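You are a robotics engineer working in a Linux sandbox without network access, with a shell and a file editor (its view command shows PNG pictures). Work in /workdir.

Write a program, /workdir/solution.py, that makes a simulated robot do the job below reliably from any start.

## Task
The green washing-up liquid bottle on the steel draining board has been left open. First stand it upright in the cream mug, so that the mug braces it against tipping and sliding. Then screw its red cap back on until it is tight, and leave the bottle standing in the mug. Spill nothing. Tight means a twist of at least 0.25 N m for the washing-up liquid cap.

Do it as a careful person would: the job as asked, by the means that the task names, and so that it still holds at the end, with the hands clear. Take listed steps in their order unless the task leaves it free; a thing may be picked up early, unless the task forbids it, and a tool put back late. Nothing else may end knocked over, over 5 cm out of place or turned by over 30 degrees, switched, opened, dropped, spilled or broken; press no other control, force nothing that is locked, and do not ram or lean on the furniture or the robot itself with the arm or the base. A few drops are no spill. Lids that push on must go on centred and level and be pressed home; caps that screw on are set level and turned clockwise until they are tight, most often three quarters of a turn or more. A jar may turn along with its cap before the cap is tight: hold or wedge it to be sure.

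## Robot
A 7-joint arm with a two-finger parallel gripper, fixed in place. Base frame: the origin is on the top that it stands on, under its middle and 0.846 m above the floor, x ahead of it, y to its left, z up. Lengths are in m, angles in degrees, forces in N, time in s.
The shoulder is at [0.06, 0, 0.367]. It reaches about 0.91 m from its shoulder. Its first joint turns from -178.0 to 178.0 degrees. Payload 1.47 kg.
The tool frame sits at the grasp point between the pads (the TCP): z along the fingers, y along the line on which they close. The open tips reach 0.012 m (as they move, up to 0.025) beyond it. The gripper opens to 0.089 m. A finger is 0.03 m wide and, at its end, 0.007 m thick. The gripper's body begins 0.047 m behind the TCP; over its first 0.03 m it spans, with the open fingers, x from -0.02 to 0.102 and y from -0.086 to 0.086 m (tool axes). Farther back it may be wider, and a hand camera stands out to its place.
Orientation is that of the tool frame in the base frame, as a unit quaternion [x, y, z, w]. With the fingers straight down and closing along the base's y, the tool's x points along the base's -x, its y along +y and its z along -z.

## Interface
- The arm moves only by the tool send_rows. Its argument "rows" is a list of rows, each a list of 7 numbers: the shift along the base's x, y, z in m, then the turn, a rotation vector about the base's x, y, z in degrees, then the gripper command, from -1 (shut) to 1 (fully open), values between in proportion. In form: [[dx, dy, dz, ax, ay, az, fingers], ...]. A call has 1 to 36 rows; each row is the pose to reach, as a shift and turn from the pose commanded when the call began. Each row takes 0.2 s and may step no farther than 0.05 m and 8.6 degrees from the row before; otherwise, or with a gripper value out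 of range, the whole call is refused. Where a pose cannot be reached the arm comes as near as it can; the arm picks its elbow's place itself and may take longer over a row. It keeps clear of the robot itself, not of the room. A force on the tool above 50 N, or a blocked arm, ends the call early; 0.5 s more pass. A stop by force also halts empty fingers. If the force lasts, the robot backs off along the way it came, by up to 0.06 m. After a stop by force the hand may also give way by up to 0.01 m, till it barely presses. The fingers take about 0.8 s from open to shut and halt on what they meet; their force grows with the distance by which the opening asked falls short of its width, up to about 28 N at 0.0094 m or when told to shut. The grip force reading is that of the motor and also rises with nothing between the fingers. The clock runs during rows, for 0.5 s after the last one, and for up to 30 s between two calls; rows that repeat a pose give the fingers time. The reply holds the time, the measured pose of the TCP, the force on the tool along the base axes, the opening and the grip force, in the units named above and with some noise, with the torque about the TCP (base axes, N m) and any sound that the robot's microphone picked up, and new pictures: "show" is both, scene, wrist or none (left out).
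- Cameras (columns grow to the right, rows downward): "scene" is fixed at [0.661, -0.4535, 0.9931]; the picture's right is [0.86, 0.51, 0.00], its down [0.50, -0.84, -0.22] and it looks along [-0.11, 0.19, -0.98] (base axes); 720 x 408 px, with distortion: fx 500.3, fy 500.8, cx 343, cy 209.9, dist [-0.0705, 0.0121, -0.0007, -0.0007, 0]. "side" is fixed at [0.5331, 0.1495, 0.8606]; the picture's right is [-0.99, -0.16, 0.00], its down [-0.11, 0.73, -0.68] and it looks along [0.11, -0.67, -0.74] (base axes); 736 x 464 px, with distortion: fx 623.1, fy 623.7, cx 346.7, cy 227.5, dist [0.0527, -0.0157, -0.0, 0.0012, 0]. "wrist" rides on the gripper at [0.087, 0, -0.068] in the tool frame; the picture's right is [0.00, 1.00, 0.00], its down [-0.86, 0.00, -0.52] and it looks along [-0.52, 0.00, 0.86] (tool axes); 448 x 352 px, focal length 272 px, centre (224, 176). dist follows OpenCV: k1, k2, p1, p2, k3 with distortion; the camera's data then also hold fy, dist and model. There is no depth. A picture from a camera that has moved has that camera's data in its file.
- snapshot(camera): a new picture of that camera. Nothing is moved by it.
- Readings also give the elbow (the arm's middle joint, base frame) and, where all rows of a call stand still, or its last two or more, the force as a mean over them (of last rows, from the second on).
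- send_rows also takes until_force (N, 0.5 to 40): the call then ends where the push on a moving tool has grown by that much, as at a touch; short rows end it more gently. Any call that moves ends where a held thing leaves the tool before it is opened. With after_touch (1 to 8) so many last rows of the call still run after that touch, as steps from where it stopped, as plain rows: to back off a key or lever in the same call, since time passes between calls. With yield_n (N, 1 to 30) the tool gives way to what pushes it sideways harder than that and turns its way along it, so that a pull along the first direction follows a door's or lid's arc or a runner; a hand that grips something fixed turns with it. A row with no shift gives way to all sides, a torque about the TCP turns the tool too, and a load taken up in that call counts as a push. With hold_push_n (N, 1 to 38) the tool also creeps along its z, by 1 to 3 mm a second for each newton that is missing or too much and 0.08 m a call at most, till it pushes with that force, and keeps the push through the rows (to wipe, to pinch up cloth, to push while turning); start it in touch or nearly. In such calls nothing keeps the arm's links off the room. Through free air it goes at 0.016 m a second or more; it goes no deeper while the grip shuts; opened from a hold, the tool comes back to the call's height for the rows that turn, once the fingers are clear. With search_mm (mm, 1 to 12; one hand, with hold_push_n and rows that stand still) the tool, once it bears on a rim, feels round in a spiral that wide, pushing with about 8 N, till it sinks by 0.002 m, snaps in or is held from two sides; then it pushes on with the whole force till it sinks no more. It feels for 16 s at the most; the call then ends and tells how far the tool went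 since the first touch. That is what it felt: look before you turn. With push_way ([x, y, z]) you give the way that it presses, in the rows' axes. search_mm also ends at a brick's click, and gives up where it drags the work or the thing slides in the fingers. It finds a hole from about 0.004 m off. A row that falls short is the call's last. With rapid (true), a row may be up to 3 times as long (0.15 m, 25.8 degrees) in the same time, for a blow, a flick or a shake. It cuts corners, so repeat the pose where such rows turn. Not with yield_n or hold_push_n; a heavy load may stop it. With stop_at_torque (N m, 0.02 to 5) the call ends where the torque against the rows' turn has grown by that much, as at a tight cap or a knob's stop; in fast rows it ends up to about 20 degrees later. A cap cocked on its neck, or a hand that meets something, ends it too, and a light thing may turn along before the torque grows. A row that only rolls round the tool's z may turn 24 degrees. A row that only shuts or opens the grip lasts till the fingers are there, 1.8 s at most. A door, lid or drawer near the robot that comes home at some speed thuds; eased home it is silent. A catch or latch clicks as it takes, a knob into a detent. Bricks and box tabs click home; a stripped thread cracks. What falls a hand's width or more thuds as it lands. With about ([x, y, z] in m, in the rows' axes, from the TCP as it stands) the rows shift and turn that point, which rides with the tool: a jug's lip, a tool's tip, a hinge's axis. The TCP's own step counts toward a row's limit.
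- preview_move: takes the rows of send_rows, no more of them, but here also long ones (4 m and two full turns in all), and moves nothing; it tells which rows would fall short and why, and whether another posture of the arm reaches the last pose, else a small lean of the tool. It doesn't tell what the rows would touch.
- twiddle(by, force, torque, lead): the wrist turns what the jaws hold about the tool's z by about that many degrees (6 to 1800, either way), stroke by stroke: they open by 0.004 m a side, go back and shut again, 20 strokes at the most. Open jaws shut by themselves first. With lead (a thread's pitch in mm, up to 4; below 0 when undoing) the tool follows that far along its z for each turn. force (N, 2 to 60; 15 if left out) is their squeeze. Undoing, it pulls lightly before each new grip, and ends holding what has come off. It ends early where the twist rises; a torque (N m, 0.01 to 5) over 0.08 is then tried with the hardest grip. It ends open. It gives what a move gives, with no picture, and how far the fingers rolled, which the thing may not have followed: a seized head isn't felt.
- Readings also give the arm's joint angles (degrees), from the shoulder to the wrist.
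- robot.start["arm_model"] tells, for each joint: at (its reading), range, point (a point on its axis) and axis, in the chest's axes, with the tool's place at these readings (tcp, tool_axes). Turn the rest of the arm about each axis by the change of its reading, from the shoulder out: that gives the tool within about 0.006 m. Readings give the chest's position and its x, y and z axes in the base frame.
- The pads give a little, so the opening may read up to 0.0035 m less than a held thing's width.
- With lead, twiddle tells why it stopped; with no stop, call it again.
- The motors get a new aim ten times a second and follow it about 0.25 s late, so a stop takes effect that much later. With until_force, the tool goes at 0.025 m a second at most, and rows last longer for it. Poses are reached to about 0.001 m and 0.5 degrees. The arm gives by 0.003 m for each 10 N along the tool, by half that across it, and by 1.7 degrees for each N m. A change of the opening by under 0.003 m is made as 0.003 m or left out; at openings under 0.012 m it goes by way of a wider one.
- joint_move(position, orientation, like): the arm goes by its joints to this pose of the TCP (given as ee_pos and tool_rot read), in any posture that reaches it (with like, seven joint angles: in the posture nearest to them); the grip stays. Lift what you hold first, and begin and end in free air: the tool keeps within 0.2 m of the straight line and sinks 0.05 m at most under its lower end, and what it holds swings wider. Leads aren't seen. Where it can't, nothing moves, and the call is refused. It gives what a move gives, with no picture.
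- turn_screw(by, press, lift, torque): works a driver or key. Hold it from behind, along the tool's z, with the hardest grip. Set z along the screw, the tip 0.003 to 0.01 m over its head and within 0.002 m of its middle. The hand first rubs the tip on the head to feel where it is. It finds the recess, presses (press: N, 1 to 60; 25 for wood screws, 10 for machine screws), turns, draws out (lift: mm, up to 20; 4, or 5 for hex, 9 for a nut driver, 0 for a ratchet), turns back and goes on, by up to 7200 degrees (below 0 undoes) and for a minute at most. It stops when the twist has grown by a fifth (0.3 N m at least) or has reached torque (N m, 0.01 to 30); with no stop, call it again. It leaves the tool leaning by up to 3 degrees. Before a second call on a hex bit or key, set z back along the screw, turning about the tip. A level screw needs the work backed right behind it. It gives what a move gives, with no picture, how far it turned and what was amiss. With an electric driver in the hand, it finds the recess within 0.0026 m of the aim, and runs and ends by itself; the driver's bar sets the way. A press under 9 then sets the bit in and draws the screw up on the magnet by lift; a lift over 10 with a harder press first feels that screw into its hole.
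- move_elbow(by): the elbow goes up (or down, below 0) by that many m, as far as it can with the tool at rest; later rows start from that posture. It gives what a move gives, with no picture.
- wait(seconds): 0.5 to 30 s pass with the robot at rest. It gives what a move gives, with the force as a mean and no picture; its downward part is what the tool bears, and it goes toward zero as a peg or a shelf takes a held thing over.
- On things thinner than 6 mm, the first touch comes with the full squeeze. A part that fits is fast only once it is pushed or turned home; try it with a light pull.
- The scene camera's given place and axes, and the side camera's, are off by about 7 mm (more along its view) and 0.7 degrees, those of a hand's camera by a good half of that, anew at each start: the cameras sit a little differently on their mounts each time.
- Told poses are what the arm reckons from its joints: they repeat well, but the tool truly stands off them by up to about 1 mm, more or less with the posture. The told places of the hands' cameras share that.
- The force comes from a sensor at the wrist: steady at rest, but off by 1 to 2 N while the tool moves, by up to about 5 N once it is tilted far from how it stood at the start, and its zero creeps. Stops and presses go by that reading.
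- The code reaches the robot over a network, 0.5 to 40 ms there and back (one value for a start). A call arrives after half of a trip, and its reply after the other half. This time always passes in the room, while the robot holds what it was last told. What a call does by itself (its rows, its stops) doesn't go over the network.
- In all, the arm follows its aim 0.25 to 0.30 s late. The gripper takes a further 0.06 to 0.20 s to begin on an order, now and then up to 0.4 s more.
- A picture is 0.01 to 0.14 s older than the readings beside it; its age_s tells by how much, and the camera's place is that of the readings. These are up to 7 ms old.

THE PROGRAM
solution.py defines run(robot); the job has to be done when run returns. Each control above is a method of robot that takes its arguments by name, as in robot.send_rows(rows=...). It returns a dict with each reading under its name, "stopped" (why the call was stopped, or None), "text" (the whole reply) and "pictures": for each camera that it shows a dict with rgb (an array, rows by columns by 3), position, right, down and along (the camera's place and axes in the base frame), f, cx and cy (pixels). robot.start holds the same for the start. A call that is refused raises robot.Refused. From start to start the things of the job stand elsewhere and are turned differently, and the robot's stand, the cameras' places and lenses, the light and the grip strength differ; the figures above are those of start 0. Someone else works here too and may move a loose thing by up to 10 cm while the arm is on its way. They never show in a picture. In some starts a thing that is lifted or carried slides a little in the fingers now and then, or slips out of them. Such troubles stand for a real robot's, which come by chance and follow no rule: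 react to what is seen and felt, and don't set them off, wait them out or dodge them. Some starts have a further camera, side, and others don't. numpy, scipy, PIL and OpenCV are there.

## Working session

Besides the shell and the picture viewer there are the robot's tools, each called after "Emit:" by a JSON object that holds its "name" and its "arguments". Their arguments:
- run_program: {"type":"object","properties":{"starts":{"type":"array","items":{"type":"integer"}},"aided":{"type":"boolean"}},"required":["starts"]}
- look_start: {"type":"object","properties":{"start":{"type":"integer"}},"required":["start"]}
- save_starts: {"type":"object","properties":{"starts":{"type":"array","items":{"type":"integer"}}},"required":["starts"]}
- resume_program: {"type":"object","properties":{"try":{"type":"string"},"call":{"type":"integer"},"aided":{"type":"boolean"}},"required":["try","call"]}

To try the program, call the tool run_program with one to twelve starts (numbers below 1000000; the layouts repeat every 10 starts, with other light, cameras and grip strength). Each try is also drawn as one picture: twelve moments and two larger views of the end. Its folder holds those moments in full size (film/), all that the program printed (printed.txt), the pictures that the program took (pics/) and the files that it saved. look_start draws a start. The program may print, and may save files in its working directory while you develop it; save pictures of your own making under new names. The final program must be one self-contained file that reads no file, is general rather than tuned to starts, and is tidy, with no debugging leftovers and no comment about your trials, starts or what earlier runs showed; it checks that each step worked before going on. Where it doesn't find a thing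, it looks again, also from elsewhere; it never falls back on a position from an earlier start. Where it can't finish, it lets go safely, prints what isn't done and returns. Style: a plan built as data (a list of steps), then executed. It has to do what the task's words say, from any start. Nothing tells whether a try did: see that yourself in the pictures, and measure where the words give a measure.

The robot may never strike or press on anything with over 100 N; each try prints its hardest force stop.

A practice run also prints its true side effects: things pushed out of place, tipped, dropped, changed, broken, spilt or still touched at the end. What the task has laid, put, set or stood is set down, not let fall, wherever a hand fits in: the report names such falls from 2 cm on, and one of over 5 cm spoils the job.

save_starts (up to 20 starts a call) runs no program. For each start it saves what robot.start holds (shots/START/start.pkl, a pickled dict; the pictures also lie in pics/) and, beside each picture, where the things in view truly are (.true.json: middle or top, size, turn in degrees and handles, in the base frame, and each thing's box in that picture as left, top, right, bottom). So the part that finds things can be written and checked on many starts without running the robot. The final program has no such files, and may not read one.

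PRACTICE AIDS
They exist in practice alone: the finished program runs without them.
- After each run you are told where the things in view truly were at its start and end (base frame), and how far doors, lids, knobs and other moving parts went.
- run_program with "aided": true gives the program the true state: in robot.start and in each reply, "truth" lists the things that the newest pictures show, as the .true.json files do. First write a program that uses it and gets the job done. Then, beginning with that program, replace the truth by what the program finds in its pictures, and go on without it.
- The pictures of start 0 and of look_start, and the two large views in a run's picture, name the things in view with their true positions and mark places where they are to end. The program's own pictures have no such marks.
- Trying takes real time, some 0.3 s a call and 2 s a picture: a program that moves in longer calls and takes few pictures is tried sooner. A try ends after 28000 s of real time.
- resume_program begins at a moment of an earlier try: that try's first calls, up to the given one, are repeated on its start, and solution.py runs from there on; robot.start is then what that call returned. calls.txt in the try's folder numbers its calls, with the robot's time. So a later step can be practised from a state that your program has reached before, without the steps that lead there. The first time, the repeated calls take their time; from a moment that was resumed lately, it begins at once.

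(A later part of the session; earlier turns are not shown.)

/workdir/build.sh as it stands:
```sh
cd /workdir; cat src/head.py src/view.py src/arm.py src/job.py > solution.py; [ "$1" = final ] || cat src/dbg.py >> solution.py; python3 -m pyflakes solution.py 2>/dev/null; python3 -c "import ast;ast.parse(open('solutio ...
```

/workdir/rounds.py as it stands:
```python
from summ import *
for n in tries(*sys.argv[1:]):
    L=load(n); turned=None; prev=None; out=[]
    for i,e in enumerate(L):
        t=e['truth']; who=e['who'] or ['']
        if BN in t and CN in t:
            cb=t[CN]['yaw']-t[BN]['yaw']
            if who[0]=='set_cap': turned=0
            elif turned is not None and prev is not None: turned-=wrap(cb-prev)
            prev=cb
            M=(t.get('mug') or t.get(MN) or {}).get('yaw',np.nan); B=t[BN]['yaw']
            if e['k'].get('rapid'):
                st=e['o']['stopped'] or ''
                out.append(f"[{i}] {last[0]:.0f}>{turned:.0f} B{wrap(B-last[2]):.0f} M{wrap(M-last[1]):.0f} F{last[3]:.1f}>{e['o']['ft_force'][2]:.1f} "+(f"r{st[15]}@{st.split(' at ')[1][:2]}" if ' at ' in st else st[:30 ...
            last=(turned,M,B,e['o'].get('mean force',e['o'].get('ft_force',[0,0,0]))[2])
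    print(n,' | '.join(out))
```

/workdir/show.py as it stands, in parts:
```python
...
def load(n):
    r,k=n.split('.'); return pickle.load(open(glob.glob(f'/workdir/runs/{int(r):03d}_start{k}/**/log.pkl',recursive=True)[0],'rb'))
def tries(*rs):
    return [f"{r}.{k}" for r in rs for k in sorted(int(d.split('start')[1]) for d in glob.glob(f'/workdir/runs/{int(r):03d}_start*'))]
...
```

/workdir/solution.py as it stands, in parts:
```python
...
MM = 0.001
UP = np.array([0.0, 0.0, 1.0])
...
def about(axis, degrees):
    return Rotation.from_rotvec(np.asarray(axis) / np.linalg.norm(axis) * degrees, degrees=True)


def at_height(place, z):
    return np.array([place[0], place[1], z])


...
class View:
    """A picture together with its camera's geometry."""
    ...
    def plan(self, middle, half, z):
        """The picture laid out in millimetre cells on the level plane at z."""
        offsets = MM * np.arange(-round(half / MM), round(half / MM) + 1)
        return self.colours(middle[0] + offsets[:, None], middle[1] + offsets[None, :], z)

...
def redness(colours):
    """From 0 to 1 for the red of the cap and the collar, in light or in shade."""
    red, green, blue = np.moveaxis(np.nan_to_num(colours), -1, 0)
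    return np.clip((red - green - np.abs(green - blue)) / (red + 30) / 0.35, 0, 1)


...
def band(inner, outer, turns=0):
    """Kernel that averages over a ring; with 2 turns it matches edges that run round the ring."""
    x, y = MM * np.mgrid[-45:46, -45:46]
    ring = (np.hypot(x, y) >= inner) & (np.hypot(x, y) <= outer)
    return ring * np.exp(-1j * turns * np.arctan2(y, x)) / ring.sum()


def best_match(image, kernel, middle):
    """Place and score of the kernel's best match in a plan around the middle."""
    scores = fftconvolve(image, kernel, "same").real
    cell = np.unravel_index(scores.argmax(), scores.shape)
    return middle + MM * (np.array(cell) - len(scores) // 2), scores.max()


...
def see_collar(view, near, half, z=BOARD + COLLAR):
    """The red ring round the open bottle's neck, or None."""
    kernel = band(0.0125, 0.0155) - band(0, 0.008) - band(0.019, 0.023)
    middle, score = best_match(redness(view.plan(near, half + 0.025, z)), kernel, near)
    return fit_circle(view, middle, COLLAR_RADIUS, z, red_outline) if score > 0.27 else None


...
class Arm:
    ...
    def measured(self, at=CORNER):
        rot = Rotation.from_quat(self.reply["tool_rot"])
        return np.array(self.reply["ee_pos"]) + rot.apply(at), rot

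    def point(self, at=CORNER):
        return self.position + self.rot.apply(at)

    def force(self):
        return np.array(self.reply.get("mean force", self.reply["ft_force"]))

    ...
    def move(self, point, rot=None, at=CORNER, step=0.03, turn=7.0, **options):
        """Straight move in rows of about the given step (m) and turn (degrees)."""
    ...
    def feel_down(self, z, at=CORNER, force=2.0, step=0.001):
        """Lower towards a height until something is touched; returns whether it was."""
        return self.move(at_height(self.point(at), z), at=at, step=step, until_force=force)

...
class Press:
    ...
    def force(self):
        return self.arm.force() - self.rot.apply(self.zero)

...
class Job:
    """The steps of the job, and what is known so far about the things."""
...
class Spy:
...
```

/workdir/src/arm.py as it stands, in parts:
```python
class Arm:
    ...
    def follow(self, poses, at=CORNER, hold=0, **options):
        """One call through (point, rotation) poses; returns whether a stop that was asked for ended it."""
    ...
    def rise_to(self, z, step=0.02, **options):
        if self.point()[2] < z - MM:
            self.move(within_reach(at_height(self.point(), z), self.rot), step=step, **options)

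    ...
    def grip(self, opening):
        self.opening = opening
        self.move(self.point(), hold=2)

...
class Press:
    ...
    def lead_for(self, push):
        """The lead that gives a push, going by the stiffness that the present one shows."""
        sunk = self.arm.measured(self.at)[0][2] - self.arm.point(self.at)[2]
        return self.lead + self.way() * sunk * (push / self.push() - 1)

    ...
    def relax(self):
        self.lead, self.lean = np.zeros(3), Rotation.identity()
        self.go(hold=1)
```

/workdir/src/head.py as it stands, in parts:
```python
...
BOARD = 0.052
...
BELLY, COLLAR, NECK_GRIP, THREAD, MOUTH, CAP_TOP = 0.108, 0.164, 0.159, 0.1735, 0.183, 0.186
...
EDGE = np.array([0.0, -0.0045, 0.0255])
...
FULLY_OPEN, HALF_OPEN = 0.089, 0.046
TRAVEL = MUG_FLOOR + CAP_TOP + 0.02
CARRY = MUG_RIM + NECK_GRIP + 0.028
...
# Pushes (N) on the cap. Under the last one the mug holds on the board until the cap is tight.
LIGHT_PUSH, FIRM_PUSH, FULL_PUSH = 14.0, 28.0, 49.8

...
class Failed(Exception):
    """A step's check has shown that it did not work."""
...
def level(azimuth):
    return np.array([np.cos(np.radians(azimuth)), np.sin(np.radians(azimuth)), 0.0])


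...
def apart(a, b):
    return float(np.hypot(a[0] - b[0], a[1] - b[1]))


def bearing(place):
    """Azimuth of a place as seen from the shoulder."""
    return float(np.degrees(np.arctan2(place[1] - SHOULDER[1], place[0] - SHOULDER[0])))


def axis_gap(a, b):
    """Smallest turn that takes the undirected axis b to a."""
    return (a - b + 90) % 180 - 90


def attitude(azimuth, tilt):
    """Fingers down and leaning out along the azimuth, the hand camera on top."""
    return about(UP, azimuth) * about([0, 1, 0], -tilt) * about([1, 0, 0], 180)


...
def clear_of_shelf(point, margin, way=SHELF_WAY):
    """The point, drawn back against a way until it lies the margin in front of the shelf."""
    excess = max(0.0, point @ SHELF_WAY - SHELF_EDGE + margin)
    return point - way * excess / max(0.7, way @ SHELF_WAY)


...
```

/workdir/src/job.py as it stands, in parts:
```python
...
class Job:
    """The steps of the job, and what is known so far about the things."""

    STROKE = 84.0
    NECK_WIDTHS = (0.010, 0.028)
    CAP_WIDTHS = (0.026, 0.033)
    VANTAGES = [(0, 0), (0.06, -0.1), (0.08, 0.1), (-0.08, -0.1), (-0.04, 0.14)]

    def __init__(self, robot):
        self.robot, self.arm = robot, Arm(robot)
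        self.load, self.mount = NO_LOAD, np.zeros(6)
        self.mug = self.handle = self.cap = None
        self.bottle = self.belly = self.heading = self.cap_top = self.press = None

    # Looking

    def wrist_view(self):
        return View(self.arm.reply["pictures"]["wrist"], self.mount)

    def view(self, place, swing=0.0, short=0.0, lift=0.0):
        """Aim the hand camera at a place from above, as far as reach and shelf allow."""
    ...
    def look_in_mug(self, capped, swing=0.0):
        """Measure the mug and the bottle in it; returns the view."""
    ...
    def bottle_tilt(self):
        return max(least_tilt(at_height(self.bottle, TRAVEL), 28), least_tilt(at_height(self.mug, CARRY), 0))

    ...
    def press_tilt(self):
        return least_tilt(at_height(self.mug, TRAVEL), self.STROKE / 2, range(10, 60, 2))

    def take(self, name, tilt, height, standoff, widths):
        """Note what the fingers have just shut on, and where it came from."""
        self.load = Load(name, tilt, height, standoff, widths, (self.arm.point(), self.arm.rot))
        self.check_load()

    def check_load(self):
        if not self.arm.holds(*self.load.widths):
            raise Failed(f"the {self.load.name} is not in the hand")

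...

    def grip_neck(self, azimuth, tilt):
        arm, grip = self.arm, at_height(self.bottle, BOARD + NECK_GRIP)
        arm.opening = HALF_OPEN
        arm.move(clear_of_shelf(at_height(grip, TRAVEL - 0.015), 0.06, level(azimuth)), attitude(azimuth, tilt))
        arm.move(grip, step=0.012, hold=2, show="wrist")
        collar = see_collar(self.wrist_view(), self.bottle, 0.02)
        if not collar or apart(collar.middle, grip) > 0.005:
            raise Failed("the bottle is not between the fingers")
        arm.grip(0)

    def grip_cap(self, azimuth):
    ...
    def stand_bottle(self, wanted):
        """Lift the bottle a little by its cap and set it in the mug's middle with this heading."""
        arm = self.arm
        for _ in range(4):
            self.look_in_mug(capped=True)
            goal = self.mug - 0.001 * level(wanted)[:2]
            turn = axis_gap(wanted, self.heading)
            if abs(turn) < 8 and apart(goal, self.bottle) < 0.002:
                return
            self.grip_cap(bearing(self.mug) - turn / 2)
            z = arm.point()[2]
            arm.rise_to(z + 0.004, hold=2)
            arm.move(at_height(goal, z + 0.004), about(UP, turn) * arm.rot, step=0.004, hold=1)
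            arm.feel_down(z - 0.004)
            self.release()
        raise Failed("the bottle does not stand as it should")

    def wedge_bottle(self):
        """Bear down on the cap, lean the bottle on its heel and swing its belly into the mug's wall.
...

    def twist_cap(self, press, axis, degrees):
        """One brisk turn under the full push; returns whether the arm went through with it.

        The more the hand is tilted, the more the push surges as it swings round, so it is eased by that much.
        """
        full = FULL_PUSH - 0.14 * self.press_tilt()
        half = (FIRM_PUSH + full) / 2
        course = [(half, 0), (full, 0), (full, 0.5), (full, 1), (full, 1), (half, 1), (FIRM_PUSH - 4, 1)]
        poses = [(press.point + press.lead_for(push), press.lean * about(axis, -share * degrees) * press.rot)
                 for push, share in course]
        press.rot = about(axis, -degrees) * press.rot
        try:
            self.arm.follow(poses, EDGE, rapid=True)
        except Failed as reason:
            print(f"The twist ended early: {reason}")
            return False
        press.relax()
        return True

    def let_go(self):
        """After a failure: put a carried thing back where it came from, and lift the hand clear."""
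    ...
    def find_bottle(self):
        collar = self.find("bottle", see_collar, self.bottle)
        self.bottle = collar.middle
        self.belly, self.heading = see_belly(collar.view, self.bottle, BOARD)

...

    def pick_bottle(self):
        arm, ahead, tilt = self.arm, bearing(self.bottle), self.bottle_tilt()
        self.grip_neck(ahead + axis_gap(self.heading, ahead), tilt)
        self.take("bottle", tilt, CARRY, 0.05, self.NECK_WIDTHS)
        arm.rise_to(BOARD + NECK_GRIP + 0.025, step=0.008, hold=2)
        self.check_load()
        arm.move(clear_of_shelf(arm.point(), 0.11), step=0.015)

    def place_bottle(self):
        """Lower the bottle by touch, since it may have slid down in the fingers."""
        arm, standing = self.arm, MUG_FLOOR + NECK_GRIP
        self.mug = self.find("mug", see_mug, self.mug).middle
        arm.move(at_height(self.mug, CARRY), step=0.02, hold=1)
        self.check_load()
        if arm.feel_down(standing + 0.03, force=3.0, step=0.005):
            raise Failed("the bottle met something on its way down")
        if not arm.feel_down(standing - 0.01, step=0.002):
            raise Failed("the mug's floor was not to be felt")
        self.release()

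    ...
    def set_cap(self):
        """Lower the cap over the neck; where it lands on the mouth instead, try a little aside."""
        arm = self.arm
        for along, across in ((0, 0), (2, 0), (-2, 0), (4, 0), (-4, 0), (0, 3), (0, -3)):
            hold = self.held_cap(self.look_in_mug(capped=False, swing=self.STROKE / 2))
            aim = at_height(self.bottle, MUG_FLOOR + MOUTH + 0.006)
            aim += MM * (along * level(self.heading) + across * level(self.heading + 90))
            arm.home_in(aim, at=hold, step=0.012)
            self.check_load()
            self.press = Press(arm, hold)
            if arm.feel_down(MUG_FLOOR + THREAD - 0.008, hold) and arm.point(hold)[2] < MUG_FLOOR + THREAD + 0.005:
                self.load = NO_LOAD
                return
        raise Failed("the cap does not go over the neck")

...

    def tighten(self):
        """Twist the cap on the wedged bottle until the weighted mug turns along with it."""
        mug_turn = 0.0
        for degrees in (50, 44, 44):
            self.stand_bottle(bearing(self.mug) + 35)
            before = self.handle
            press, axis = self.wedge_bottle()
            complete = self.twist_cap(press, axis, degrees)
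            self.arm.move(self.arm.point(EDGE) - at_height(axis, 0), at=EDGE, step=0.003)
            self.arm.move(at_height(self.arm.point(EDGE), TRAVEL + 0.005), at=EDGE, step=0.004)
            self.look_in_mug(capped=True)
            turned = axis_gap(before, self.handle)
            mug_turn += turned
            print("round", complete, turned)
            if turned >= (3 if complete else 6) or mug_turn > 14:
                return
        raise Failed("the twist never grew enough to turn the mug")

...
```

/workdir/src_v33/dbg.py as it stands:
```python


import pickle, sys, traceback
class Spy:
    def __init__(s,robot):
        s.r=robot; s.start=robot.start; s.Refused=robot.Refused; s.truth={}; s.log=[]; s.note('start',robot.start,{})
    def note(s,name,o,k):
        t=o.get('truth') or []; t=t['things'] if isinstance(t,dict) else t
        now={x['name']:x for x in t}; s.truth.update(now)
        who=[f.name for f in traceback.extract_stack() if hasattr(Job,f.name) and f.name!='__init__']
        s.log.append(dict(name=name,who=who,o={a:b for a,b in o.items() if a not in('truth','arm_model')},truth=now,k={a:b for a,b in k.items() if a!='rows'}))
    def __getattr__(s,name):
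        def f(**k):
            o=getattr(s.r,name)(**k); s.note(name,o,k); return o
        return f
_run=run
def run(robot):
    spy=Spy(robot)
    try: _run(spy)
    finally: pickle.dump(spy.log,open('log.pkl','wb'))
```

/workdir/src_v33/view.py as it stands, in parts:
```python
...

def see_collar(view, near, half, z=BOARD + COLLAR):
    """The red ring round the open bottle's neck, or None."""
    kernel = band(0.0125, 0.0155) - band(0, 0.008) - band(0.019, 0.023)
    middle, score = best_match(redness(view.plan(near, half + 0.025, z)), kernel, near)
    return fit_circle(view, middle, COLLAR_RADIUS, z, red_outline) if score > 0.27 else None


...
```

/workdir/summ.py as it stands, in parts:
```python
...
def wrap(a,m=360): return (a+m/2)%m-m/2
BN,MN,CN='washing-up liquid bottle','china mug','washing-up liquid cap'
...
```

```bash
cd /workdir && python3 - <<'E'
import re
s=open('rounds.py').read()
s=s.replace("            if e['k'].get('rapid'):","""            if 'wedge_bottle' in who and 'wedge_bottle' not in L[i-1]['who']:
                mu=t.get('mug'); mc=np.array(t[MN]['top'][:2]) if MN in t else np.array(mu['centre'][:2])-0.0182*np.array([np.cos(np.radians(M)),np.sin(np.radians(M))])
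                h=np.radians(wrap(B,180)); d=(np.array(t[BN]['centre'][:2])-mc)*1000
                pre=f"off {d@[np.cos(h),np.sin(h)]:.1f},{d@[-np.sin(h),np.cos(h)]:.1f}"; B0=B
            if e['k'].get('rapid'):""").replace('f"[{i}] {last','f"[{i}] {pre} jamB{wrap(last[2]-B0):.0f} {last').replace("' | '.join","'\\n      '.join")
open('rounds.py','w').write(s)
E
python3 rounds.py 54 46; python3 summ.py 54 2>&1| cut -c1-330; cat > t7.py <<'E'
from show import *
import solution as S, cv2
from scipy.signal import fftconvolve
ims=[]
for n in tries(*sys.argv[1:]):
    L=load(n); c0=0
    for i,e in enumerate(L):
        o=e['o']
        if 'grip_neck' in e['who'] and o.get('pictures') and c0<2:
            c0+=1
            R=Rot.from_quat(o['tool_rot']); c=np.array(o['ee_pos'])+R.apply(S.CORNER)
            v=S.View(o['pictures']['wrist']); col=S.see_collar(v,c[:2],0.02)
            kernel = S.band(0.0125, 0.0155) - S.band(0, 0.008) - S.band(0.019, 0.023)
            m, score = S.best_match(S.redness(v.plan(c[:2], .045, S.BOARD+S.COLLAR)), kernel, c[:2])
            print(n,i,'score %.2f'%score,col and ((col.middle-c[:2])*1000).round(1))
            if score<.36: ims.append(o['pictures']['wrist']['rgb'])
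ims=ims[:8]+[ims[0]*0]*(8-len(ims[:8]))
cv2.imwrite('v/held.png',np.vstack([np.hstack(ims[k:k+4]) for k in (0,4)])[...,::-1])
E
python3 t7.py 54 46
```

```text
54.33 [110] off 1.0,-0.2 jamB-23 252>268 B-2 M-1 F27.9>24.7 
      [134] off 0.2,1.0 jamB-29 268>271 B-4 M-3 F27.9>3.3 r6@51
      [157] off -0.2,-1.0 jamB-25 271>271 B-7 M-4 F27.0>24.8 
54.35 [94] off -2.2,-0.1 jamB-27 255>271 B-21 M-11 F28.6>27.6 
54.40 
54.41 [92] off 0.0,0.0 jamB-26 252>269 B-5 M-3 F27.9>24.1 
54.42 [92] off 0.0,0.0 jamB-25 253>269 B-23 M-10 F28.1>25.7 
54.43 [101] off -1.2,-0.7 jamB-23 251>270 B-19 M-16 F27.6>2.8 r6@52
54.44 [98] off -0.7,-1.9 jamB-22 251>270 B-21 M-18 F27.3>24.6 
54.45 
54.46 [118] off 1.2,0.8 jamB-26 253>270 B0 M0 F27.1>2.3 r5@53
      [141] off 0.2,1.0 jamB-31 271>270 B-20 M-1 F27.9>25.1 
      [165] off 1.0,-0.2 jamB-26 270>270 B-26 M-3 F26.7>23.2 
54.47 [100] off -1.2,-0.8 jamB-23 251>270 B-22 M-19 F26.9>24.2 
54.48 [90] off 0.3,0.9 jamB-24 252>268 B-14 M-4 F28.2>24.7 
54.49 [99] off 0.0,0.0 jamB-23 251>268 B-16 M-9 F27.5>23.9 
46.20 [100] off 0.3,1.0 jamB-28 254>266 B4 M0 F27.1>2.4 r5@53
      [123] off -2.7,1.7 jamB-32 267>270 B-14 M-12 F27.2>4.0 r6@53
46.22 [91] off -1.3,-0.6 jamB-26 252>270 B-17 M-15 F27.4>25.7 
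46.30 [99] off -2.2,-0.4 jamB-25 253>271 B6 M-3 F26.9>2.0 r5@56
      [123] off -0.7,1.2 jamB-28 271>271 B-16 M-16 F26.9>2.5 r6@54
46.31 [93] off -1.9,0.7 jamB-28 252>267 B7 M0 F26.4>3.9 r5@55
      [118] off 0.0,0.0 jamB-28 267>270 B1 M0 F27.5>3.8 r7@52
      [143] off 0.0,0.0 jamB-27 270>270 B6 M-1 F26.8>3.6 r6@53
      [166] off -2.9,0.9 jamB-29 271>270 B7 M-6 F28.6>3.0 r5@57
46.32 [92] off -1.3,-0.6 jamB-26 253>271 B-24 M-15 F28.3>27.2 
46.33 [101] off -1.0,0.2 jamB-27 254>268 B6 M0 F28.0>3.5 r5@58
      [135] off 0.0,0.0 jamB-26 269>270 B9 M0 F27.8>4.0 r5@59
      [161] off 0.2,1.0 jamB-28 271>270 B5 M0 F26.6>2.1 r6@55
      [194] off -1.0,0.2 jamB-28 271>270 B9 M0 F27.5>3.8 r5@62
      [220] off 0.7,-1.2 jamB-26 270>271 B9 M0 F27.9>2.9 r5@57
      [246] off -1.2,-0.7 jamB-28 270>270 B4 M-5 F28.3>1.8 r5@58
46.34 [126] off -1.3,-0.6 jamB-25 254>270 B-23 M-9 F26.7>25.1 
46.35 [92] off -0.9,0.4 jamB-25 254>268 B8 M0 F27.2>5.1 r5@55
      [126] off -0.9,0.4 jamB-26 268>270 B-5 M-4 F28.4>4.6 r6@51
      [160] off -0.9,0.4 jamB-28 271>270 B-4 M-6 F28.4>5.4 r6@52
46.36 [93] off -0.2,-1.0 jamB-24 253>269 B8 M0 F27.2>2.8 r5@57
      [118] off -0.2,-1.0 jamB-25 269>269 B-4 M-5 F27.8>3.1 r5@57
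46.37 [99] off -0.2,-1.0 jamB-22 254>266 B2 M0 F26.3>5.0 r5@56
      [123] off -1.8,1.3 jamB-31 266>270 B-1 M-9 F28.1>4.6 r6@55
46.38 [90] off -0.7,-1.9 jamB-23 253>270 B-16 M-4 F26.7>26.4 
46.39 [99] off -1.2,-0.7 jamB-25 254>270 B7 M-3 F28.1>4.4 r5@58
      [123] off 1.0,-0.3 jamB-23 270>270 B-3 M-3 F27.6>3.7 r6@56
      [157] off -0.3,-1.0 jamB-23 270>270 B-3 M-8 F27.6>3.2 r6@56
54.33 calls 163 turned 248.0 270.0 mugturn -8.0 btilt 0 off [-4, -10] 20:B slid [-1, 0, -16] t0
54.35 calls 101 turned 250.0 270.0 mugturn -12.0 btilt 0 off [-4, -10] 
54.40 calls 46 turned None None mugturn 0.0 btilt 0 off [32, -213] 
54.41 calls 98 turned 247.0 268.0 mugturn -3.0 btilt 0 off [-1, -9] 15:B slid [2, 0, -3] t1
54.42 calls 99 turned 247.0 269.0 mugturn -10.0 btilt 0 off [-5, -10] 15:B slid [1, 0, -2] t1
54.43 calls 106 turned 246.0 270.0 mugturn -16.0 btilt 0 off [-5, -7] 
54.44 calls 104 turned 248.0 270.0 mugturn -18.0 btilt 0 off [-4, -9] 22:B slid [1, -2, -4] t1
54.45 calls 39 turned None None mugturn 0.0 btilt 0 off [-164, -220] 
54.46 calls 171 turned 247.0 270.0 mugturn -4.0 btilt 0 off [-5, -8] 
54.47 calls 106 turned 247.0 270.0 mugturn -19.0 btilt 0 off [-6, -8] 
54.48 calls 96 turned 248.0 268.0 mugturn -4.0 btilt 0 off [-3, -10] 
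54.49 calls 105 turned 247.0 267.0 mugturn -9.0 btilt 0 off [-3, -10] 19:B slid [1, 0, -18] t0
54.33 10 score 0.34 [-0.4 -0.9]
54.33 18 score 0.40 [ 1.5 -1.6]
54.35 10 score 0.45 [-3.1 -5.7]
54.40 9 score 0.33 [ 3.8 -1.4]
54.40 16 score 0.20 None
54.41 9 score 0.45 [ 3.3 -1.9]
54.42 10 score 0.53 [-3.   0.6]
54.43 10 score 0.61 [2.2 2.5]
54.43 18 score 0.50 [2.4 3.3]
54.44 10 score 0.57 [-1.1 -0.7]
54.44 18 score 0.37 [-0.6  0.2]
54.45 9 score 0.26 None
54.45 13 score 0.23 None
54.46 10 score 0.60 [-2.   1.9]
54.47 10 score 0.55 [ 0.4 -0.3]
54.47 17 score 0.55 [ 0.6 -1.2]
54.48 8 score 0.47 [0.  0.4]
54.49 10 score 0.48 [ 0.5 -0.7]
54.49 17 score 0.26 None
46.20 9 score 0.49 [0.7 3.2]
46.20 16 score 0.57 [2.5 2.5]
46.22 10 score 0.47 [-3.4 -1.8]
46.30 9 score 0.38 [-2.3  2. ]
46.30 16 score 0.38 [-1.6  3.2]
46.31 9 score 0.74 [ 0.8 -1.8]
46.32 10 score 0.55 [ 1.5 -4.7]
46.33 10 score 0.31 [-0.2 -1.3]
46.33 18 score 0.39 [ 1.4 -1.7]
46.34 10 score 0.69 [0.5 1.8]
46.34 18 score 0.68 [-0.2  1.4]
46.35 10 score 0.45 [-3.2 -5.6]
46.36 10 score 0.61 [-0.1  0.7]
46.37 8 score 0.56 [-2.4 -2.5]
46.37 15 score 0.41 [-2.8 -1.1]
46.38 8 score 0.57 [-3.5 -3.4]
46.39 10 score 0.48 [ 1.5 -0.2]
46.39 17 score 0.27 None
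```

View /workdir/v/held.png

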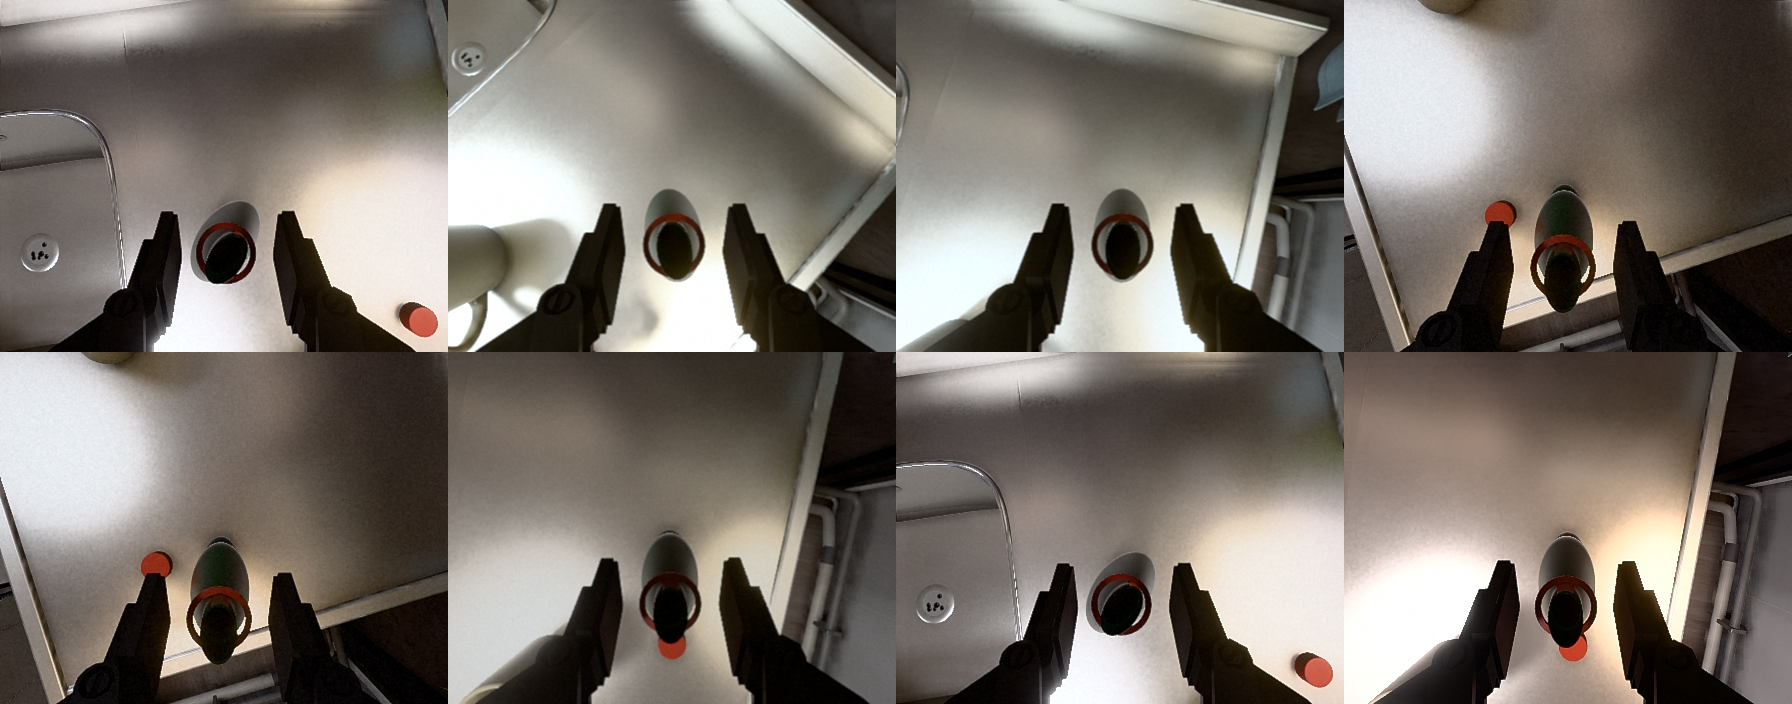

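```bash
cd /workdir && python3 - <<'E'
from show import *
from collections import defaultdict
D=defaultdict(list)
for n in tries(46,54):
    L=load(n)
    for i,e in enumerate(L):
        if e['k'].get('until_force') and e['o']['stopped']:
            p=L[i-1]['o']; c=np.array(e['o']['ee_pos'])+Rot.from_quat(e['o']['tool_rot']).apply([-0.0145,0,0.0255])
            D[e['who'][-1]].append('%.1f@%.0f'%(e['o']['ft_force'][2]-p.get('mean force',p['ft_force'])[2],c[2]*1000))
for k,v in D.items(): print(k,*v)
print(load('46.34')[33]['o']['text'])
E
python3 show.py 54.46 30 75 | cut -c1-170; cat runs/054_start49/printed.txt; python3 show.py 54.49 14 22
```

```text
place_bottle 1.0@222 1.5@222 1.1@218 1.3@218 1.1@218 1.3@235 -1.5@307 0.7@221 1.3@218 1.6@218 1.4@218 1.1@218 1.7@224 0.9@234 1.1@218 1.1@221 1.4@221 1.3@218 1.2@224 1.3@218 1.0@218 1.8@218 1.3@236
set_cap 1.0@236 0.7@235 0.8@236 0.8@236 1.0@236 0.6@235 0.6@236 0.7@235 1.2@235 0.8@236 0.7@235 0.6@235 0.9@236 0.9@236 1.1@236 0.8@235 0.8@236 0.8@235 0.6@245 0.4@245 1.0@245 0.4@245 0.5@245 0.5@235 0.6@236 0.7@235 0.7@235
stand_bottle 1.4@231 1.4@230 1.4@232 1.6@231 1.9@228 1.6@233 1.8@232 1.5@231 1.4@230 1.7@232 1.4@232 0.5@233 1.1@231 1.6@232 1.1@230 1.5@231 1.4@232 1.3@233 1.3@232 2.0@232 1.4@230 1.5@232 1.2@229 1.3@231 2.1@232 1.4@233 1.4@232 1.3@230 1.1@233 1.9@233 1.2@230 1.5@228 1.6@232 1.3@233 1.4@232 0.9@231 1.4@230 1.7@231 1.7@232 1.5@232 1.5@231 1.3@231 1.6@233 1.4@231 1.4@231 1.7@232 1.8@232 1.3@231
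wedge_bottle 0.8@246 0.8@246 1.2@246 0.6@246 1.0@246 1.2@247 1.0@247 0.9@247 0.7@247 0.9@246 0.9@247 0.8@246 0.6@246 0.9@246 0.8@246 1.1@246 0.8@247 1.0@247 1.3@247 1.2@247 0.8@247 0.9@247 1.1@247 1.4@247 1.0@247 0.7@247 0.8@247 1.2@247 0.9@245 1.2@245 1.0@244 1.4@247 1.0@244 1.2@247 1.0@246 0.9@246 0.8@246 1.0@246 1.2@246 0.9@245 1.0@245 0.8@245
let_go 1.4@219
t: 65.1
ee_pos: [0.751, -0.2065, 0.3363]
tool_rot: [0.936, -0.137, 0.32, 0.048]
ft_force: [0.1, 0.4, -1.7]
wrist_torque: [-0.05, -0.01, -0.04]
width: 0.0148
grip_force: 27.6
joint angles: [-18.1, 27.0, 1.7, 95.6, -2.2, 19.6, 1.5]
elbow: [0.2309, -0.055, 0.6041]
joints allow a turn about the tool's z of: [210.0, -210.0]
chest position: [0.0, -0.0001, 0.367]
chest axes: [[1.0, 0.0, -0.0001], [0.0, 1.0, 0.0], [0.0001, 0.0, 1.0]]
stopped in row 8: the force on the tool changed by as much as was asked; the commanded pose now lies on the row's line, as far along as the tool got
30 71 set_cap 634,-248,253 F0.0 w29.3  B 636,-246,150 155 | M 634,-247,59 -67 | C 637,-246,258 170  
31 74 set_cap 634,-247,245 F0.6 w29.3  B 636,-246,150 155 | M 634,-247,59 -67 | C 637,-246,250 170 12: the force on the tool changed b 
32 74 set_cap 634,-247,265 F0.0 w29.3  B 636,-246,150 155 | M 634,-247,59 -67 | C 637,-245,270 170  
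33 76 set_cap 587,-264,265 F-0.1 w29.3 * B 636,-246,150 155 | M 634,-247,59 -67 | C 589,-262,269 170  
34 78 set_cap 632,-246,253 F0.3 w29.3  B 636,-246,150 155 | M 634,-247,59 -67 | C 634,-244,258 170  
35 80 set_cap 632,-246,253 F0.1 w29.3  B 636,-246,150 155 | M 634,-247,59 -67 | C 634,-244,258 170  
36 83 set_cap 632,-246,245 F0.7 w29.3  B 636,-246,150 155 | M 634,-247,59 -67 | C 635,-245,250 170 12: the force on the tool changed b 
37 84 set_cap 632,-246,265 F0.0 w29.3  B 636,-246,150 155 | M 634,-247,59 -67 | C 634,-244,270 170  
38 85 set_cap 586,-264,265 F0.1 w29.3 * B 636,-246,150 155 | M 634,-247,59 -67 | C 589,-262,270 170  
39 88 set_cap 635,-248,253 F0.1 w29.3  B 636,-246,150 155 | M 634,-247,59 -67 | C 638,-246,258 170 t1  
40 89 set_cap 635,-248,253 F0.2 w29.3  B 636,-246,150 155 | M 634,-247,59 -67 | C 638,-246,258 170 t1  
41 92 set_cap 635,-248,245 F1.1 w29.3  B 636,-246,150 155 | M 634,-247,59 -67 | C 638,-247,250 170 t1 12: the force on the tool changed b 
42 92 set_cap 635,-248,265 F-0.2 w29.3  B 636,-246,150 155 | M 634,-247,59 -67 | C 638,-246,270 170  
43 94 set_cap 586,-263,265 F-0.1 w29.3 * B 636,-246,150 155 | M 634,-247,59 -67 | C 589,-262,270 170  
44 96 set_cap 630,-245,253 F-0.1 w29.3  B 636,-246,150 155 | M 634,-247,59 -67 | C 632,-243,258 170  
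45 98 set_cap 630,-246,253 F0.3 w29.3  B 636,-246,150 155 | M 634,-247,59 -67 | C 632,-244,258 170  
46 100 set_cap 630,-246,245 F0.4 w29.3  B 636,-246,150 155 | M 634,-247,59 -67 | C 633,-244,250 170 12: the force on the tool changed b 
47 101 set_cap 630,-245,265 F-0.1 w29.3  B 636,-246,150 155 | M 634,-247,59 -67 | C 632,-244,270 170  
48 103 set_cap 586,-264,265 F-0.1 w29.3 * B 636,-246,150 155 | M 634,-247,59 -67 | C 589,-262,270 170  
49 105 set_cap 637,-249,252 F-0.1 w29.3  B 636,-246,150 155 | M 634,-247,59 -67 | C 640,-247,257 170  
50 106 set_cap 637,-249,255 F0.0 w29.3  B 636,-246,150 155 | M 634,-247,59 -67 | C 640,-247,259 170  
51 110 set_cap 638,-249,245 F0.4 w29.3  B 636,-246,150 155 | M 634,-247,59 -67 | C 640,-247,250 170 13: the force on the tool changed b 
52 110 set_cap 637,-249,265 F-0.4 w29.3  B 636,-246,150 155 | M 634,-247,59 -67 | C 640,-247,270 170  
53 112 set_cap 585,-263,265 F0.0 w29.3 * B 636,-246,150 155 | M 634,-247,59 -67 | C 588,-261,270 170  
54 114 set_cap 632,-249,252 F-0.2 w29.3  B 636,-246,150 155 | M 634,-247,59 -67 | C 635,-247,257 170  
55 116 set_cap 632,-249,253 F-0.2 w29.3  B 636,-246,150 155 | M 634,-247,59 -67 | C 635,-248,258 170  
56 121 set_cap 632,-249,235 F0.3 w29.3  B 635,-247,150 155 | M 634,-247,59 -67 | C 635,-248,240 170 22: the force on the tool changed b 
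57 122 screw_ca 632,-250,235 F16.1 w29.3  B 635,-248,150 156 | M 634,-247,59 -67 | C 634,-248,240 170  
58 124 screw_ca 633,-247,235 F12.3 w29.3  B 635,-248,150 155 | M 634,-247,59 -67 | C 635,-248,240 128  
59 127 screw_ca 634,-246,234 F14.2 w29.3  B 635,-248,150 155 | M 634,-247,59 -67 | C 635,-248,239 86  
60 128 screw_ca 635,-247,235 F0.3 w29.3  B 635,-248,150 155 t1 | M 634,-247,59 -67 | C 635,-249,239 86 t1  
61 130 screw_ca 635,-247,235 F-0.1 w46.4  B 635,-247,150 155 | M 634,-247,59 -67 | C 635,-247,239 86  
62 131 screw_ca 635,-247,265 F-0.4 w46.4  B 635,-247,150 155 | M 634,-247,59 -67 | C 635,-247,239 86  
63 132 screw_ca 635,-247,265 F0.2 w46.4  B 635,-247,150 155 | M 634,-247,59 -67 | C 635,-247,239 86  OOR
64 134 screw_ca 597,-231,265 F-0.2 w88.5 * B 635,-247,150 155 | M 634,-247,59 -67 | C 635,-247,239 86  
65 136 screw_ca 636,-248,265 F-0.2 w45.6  B 635,-247,150 155 | M 634,-247,59 -67 | C 635,-247,239 86  
66 138 screw_ca 636,-249,234 F-0.1 w45.6  B 635,-247,150 155 | M 634,-247,59 -67 | C 635,-247,239 86  
67 140 screw_ca 636,-249,234 F0.0 w29.6  B 635,-248,150 155 | M 634,-247,59 -67 | C 635,-248,239 86  
68 141 screw_ca 635,-249,234 F16.9 w29.6  B 635,-248,150 155 | M 634,-247,59 -67 | C 634,-248,239 86  
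69 144 screw_ca 635,-248,234 F11.7 w29.6  B 635,-248,150 154 | M 634,-247,59 -67 | C 635,-248,239 44  
70 146 screw_ca 635,-248,233 F15.6 w29.6  B 635,-247,150 154 | M 634,-247,59 -67 | C 635,-247,238 2  
71 147 screw_ca 636,-249,233 F0.5 w29.6  B 635,-248,150 154 | M 634,-247,59 -67 | C 635,-248,238 2  
72 149 screw_ca 636,-249,233 F-0.1 w45.6  B 635,-247,150 154 | M 634,-247,59 -67 | C 635,-247,238 2  
73 150 screw_ca 636,-249,266 F-0.3 w45.6  B 635,-247,150 154 | M 634,-247,59 -67 | C 635,-247,238 2  
74 151 screw_ca 636,-248,265 F-0.4 w45.6  B 635,-247,150 154 | M 634,-247,59 -67 | C 635,-247,238 2  OOR
75 153 screw_ca 598,-231,265 F-0.2 w88.9 * B 635,-247,150 154 | M 634,-247,59 -67 | C 635,-247,238 2  
round True 9.0
The bottle stands in the mug with its cap tight.
14 36 turn_bot 707,-379,266 F0.3 w45.6  B 706,-379,143 -33 | M 674,-209,59 108 | C 629,-332,60 135  
15 38 turn_bot 671,-359,265 F0.2 w88.8 * B 706,-379,143 -33 | M 674,-209,59 108 | C 629,-332,60 135  
16 40 pick_bot 706,-379,250 F0.1 w46.4  B 706,-379,143 -33 | M 674,-209,59 108 | C 629,-332,60 135  
17 41 pick_bot 706,-379,210 F0.1 w46.4 * B 706,-379,143 -33 | M 674,-209,59 108 | C 629,-332,60 135  
18 43 pick_bot 706,-379,210 F0.0 w18.1  B 706,-379,143 -33 | M 674,-209,59 108 | C 629,-332,60 135  
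19 45 pick_bot 706,-379,235 F-1.0 w14.9  B 707,-379,150 -33 | M 674,-209,59 108 | C 629,-332,60 135  
20 46 pick_bot 706,-379,236 F-0.9 w14.9  B 707,-380,151 -33 | M 674,-209,59 108 | C 629,-332,60 135  
21 47 place_bo 705,-379,333 F-0.9 w14.9  B 706,-380,248 -33 | M 674,-209,59 108 | C 629,-332,60 135  
22 51 place_bo 589,-178,334 F-1.1 w14.9 * B 591,-178,249 -19 t1 | M 674,-209,59 108 | C 629,-332,60 135  
```

```bash
cd /workdir && sh build.sh; cat >> solution.py <<'E'
def run(robot):
    spy=Spy(robot); job=Job(spy); arm=job.arm; arm.opening=0
    def note(tag):
        B,C=spy.truth['washing-up liquid bottle'],spy.truth['washing-up liquid cap']
        print(tag,(arm.measured()[0]*1000).round(1),arm.force(),B['centre'],B['yaw'],B.get('tilt'),C['centre'],C['yaw'],C.get('tilt'))
    p=arm.point(); r=arm.rot
    for dx,dy,f,yaw in ((0,0,2,0),(0,0,5,0),(0,0,8,0),(-.7,0,2,0),(-.7,-.7,2,0),(0,-.7,2,0),(-1.4,0,2,0),(-1.4,-.7,2,0),(-.7,-1.4,2,0),(0,0,2,-10),(0,0,2,-20)):
        arm.move(p+[dx*MM,dy*MM,0],about(UP,yaw)*r,hold=2)
        arm.feel_down(0.240,force=f); note((dx,dy,f,yaw))
        arm.move(at_height(arm.point(),p[2]),step=.004)
E
```

```text
888 solution.py
```

Emit:
{"name": "resume_program", "arguments": {"try": "054_start46", "call": 30, "aided": true}}

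```text
start 46: the program ran to its end; ended at 135 s after 33 calls; force stops 0; side effects: dish soap/cap is still touched; picture: runs/055_start46/film.png
truly, at the start (base frame, m): washing-up liquid bottle middle [0.795, -0.409, 0.143], turned 156.0 degrees; china mug top [0.634, -0.247, 0.059], turned -67.0 degrees
truly, at the end (base frame, m): washing-up liquid bottle middle [0.636, -0.246, 0.15], turned 156.0 degrees; washing-up liquid cap middle [0.637, -0.247, 0.258], turned 150.0 degrees; mug middle [0.641, -0.263, 0.099], turned -67.0 degrees
truly, parts that move: cold tap lever turns from 0 (shut) to 60 (open) degrees: -0 at the start, -0 to -0 on the way, -0 at the end; cold tap spout turns from 0 (shut) to 60 (open) degrees: 0 at the start, 0 to 0 on the way, 0 at the end; pedal bin lid turns from 0 (shut) to 75 (open) degrees: -0 at the start, -0 to -0 on the way, -0 at the end
(0, 0, 2, 0) [ 634.3 -247.5  244.8] [0.2 0.2 0.6] [0.636, -0.246, 0.15] 155.0 0 [0.637, -0.246, 0.25] 170.0 0
(0, 0, 5, 0) [ 634.6 -247.9  244.8] [0.  0.2 0.6] [0.636, -0.246, 0.15] 156.0 0 [0.637, -0.246, 0.25] 170.0 0
(0, 0, 8, 0) [ 634.2 -248.2  244.9] [-0.3  0.5  7. ] [0.636, -0.246, 0.15] 156.0 0 [0.637, -0.246, 0.25] 170.0 0
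(-0.7, 0, 2, 0) [ 633.  -247.9  239.8] [0.2 0.  0.1] [0.636, -0.246, 0.15] 156.0 0 [0.636, -0.246, 0.245] 170.0 0
(-0.7, -0.7, 2, 0) [ 633.1 -248.2  239.5] [ 0.2  0.1 -0.3] [0.636, -0.246, 0.15] 156.0 0 [0.636, -0.247, 0.244] 170.0 0
(0, -0.7, 2, 0) [ 633.7 -248.1  239.5] [0.1 0.  0.2] [0.636, -0.246, 0.15] 156.0 0 [0.636, -0.247, 0.244] 170.0 0
(-1.4, 0, 2, 0) [ 632.5 -247.3  239.9] [ 0.2  0.1 -0.2] [0.636, -0.246, 0.15] 156.0 0 [0.635, -0.246, 0.245] 170.0 0
(-1.4, -0.7, 2, 0) [ 632.7 -248.4  240.1] [ 0.1  0.1 -0.2] [0.636, -0.246, 0.15] 156.0 0 [0.635, -0.247, 0.245] 170.0 0
(-0.7, -1.4, 2, 0) [ 633.2 -248.6  240. ] [0.2 0.2 0. ] [0.636, -0.246, 0.15] 156.0 0 [0.636, -0.247, 0.245] 170.0 0
(0, 0, 2, -10) [ 633.4 -248.   240. ] [-0.1  0.   0. ] [0.636, -0.246, 0.15] 156.0 0 [0.636, -0.247, 0.245] 160.0 0
(0, 0, 2, -20) [ 633.9 -247.7  240.2] [-0.1 -0.1  0.1] [0.636, -0.246, 0.15] 156.0 0 [0.637, -0.247, 0.245] 150.0 0
```

```bash
cd /workdir && python3 - <<'E'
s=open('src/job.py').read()
def swap(s,name,new):
    a=s.index("    def %s("%name); b=s.index("\n    def ",a+5)
    return s[:a]+new+s[b:]
s=swap(s,'grip_neck','''    def grip_neck(self, azimuth, tilt):
        arm, above = self.arm, at_height(self.bottle, TRAVEL - 0.015)
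        arm.opening = HALF_OPEN
        arm.move(clear_of_shelf(above, 0.06, level(azimuth)), attitude(azimuth, tilt), hold=2, show="wrist")
        collar = see_collar(self.wrist_view(), self.bottle, 0.015, least=0.15)
        if not collar or apart(collar.middle, self.bottle) > 0.005:
            raise Failed("the bottle is not under the hand")
        arm.move(at_height(self.bottle, BOARD + NECK_GRIP), step=0.012, hold=1)
        arm.grip(0)
''')
s=swap(s,'pick_bottle','''    def pick_bottle(self):
        """Lift the bottle by its tapered neck; a grip that narrows shows that it has slid, and is renewed."""
        arm = self.arm
        for spare_tries in (2, 1, 0):
            ahead, tilt = bearing(self.bottle), self.bottle_tilt()
            self.grip_neck(ahead + axis_gap(self.heading, ahead), tilt)
            self.take("bottle", tilt, CARRY, 0.05, self.NECK_WIDTHS)
            width = arm.reply["width"]
            arm.rise_to(BOARD + NECK_GRIP + 0.025, step=0.008, hold=2)
            self.check_load()
            if arm.reply["width"] > width - 0.002 or not spare_tries:
                break
            self.let_go()
            self.find_bottle()
        arm.move(clear_of_shelf(arm.point(), 0.11), step=0.015)
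''')
s=swap(s,'tighten','''    def tighten(self):
        """Twist the cap on the wedged bottle until the weighted mug clearly turns along with it."""
        for attempt in range(4):
            self.stand_bottle(bearing(self.mug) + 35)
            before = self.handle
            press, axis = self.wedge_bottle()
            self.twist_cap(press, axis, min(34, 36 - 1.3 * self.mug_turn) if self.twisted else 50)
            self.twisted = True
            self.arm.move(self.arm.point(EDGE) - at_height(axis, 0), at=EDGE, step=0.003)
            self.arm.move(at_height(self.arm.point(EDGE), TRAVEL + 0.005), at=EDGE, step=0.004)
            self.look_in_mug(capped=True)
            self.mug_turn += axis_gap(before, self.handle)
            if self.mug_turn >= (12, 9, 6, 3)[attempt]:
                return
        raise Failed("the twist never grew enough to turn the mug")
''')
s=swap(s,'twist_cap','''    def twist_cap(self, press, axis, degrees):
        """One brisk turn under the full push, eased by as much as it surges when a tilted hand swings round."""
        full = FULL_PUSH - 0.12 * self.press_tilt()
        half = (FIRM_PUSH + full) / 2
        course = [(half, 0), (full, 0), (full, min(25, degrees))]
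        course += [(push, degrees) for push in (full, full, half, FIRM_PUSH - 4)]
        poses = [(press.point + press.lead_for(push), press.lean * about(axis, -turn) * press.rot)
                 for push, turn in course]
        press.rot = about(axis, -degrees) * press.rot
        try:
            self.arm.follow(poses, EDGE, rapid=True)
            press.relax()
        except Failed as reason:
            print(f"The twist ended early: {reason}")
''')
s=s.replace("""self.cap_top = self.press = None
""","""self.cap_top = self.press = None
        self.twisted, self.mug_turn = False, 0.0
""")
s=s.replace("goal = self.mug - 0.001 *","goal = self.mug - 0.002 *").replace("apart(goal, self.bottle) < 0.002","apart(goal, self.bottle) < 0.0015 + 0.0004 * attempt").replace("""        for _ in range(4):
            self.look_in_mug(capped=True)""","""        for attempt in range(5):
            self.look_in_mug(capped=True)""")
s=s.replace("force=3.0, step=0.005","force=4.5, step=0.005")
s=s.replace("((0, 0), (2, 0), (-2, 0), (4, 0), (-4, 0), (0, 3), (0, -3))","self.CAP_OFFSETS")
s=s.replace("""    VANTAGES =""","""    CAP_OFFSETS = sorted(((along, across) for along in (0, 1.3, -1.3, 2.6, -2.6) for across in (0, 2, -2)),
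                         key=np.linalg.norm)
    VANTAGES =""")
open('src/job.py','w').write(s)
s=open('src/head.py').read()
s=s.replace("14.0, 28.0, 49.8","14.0, 28.0, 48.8")
open('src/head.py','w').write(s)
s=open('src/view.py').read()
s=s.replace("def see_collar(view, near, half, z=BOARD + COLLAR):","def see_collar(view, near, half, z=BOARD + COLLAR, least=0.27):").replace("if score > 0.27","if score > least")
open('src/view.py','w').write(s)
s=open('src/dbg.py').read()
s=s.replace("_run=run\n","""_run=run
SCORES=[]
_bm=best_match
def best_match(image,kernel,middle):
    r=_bm(image,kernel,middle); st=traceback.extract_stack()
    SCORES.append((st[-2].name,[f.name for f in st if hasattr(Job,f.name)],float(r[1]),r[0].tolist(),len(SPY.log)-1)); return r
""").replace("    spy=Spy(robot)\n","    global SPY\n    SPY=spy=Spy(robot)\n").replace("open('log.pkl','wb'))","open('log.pkl','wb')); pickle.dump(SCORES,open('scores.pkl','wb'))")
s=s.replace("s.log=[]; s.note","s.log=[]; globals().update(SPY=s); s.note")
open('src/dbg.py','w').write(s)
E
cat > scores.py <<'E'
from show import *
from collections import defaultdict
D=defaultdict(list)
for n in tries(*sys.argv[1:]):
    r,k=n.split('.')
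    for see,who,sc,m,i in pickle.load(open(f'runs/{int(r):03d}_start{k}/scores.pkl','rb')): D[see,who[0],who[-1]].append((round(sc,2),n,i))
for k,v in sorted(D.items()):
    v.sort(); print(*k,len(v),'med',v[len(v)//2][0],' '.join('%.2f(%s:%d)'%x for x in v[:4]))
E
sh build.sh
```

```text
899 solution.py
```

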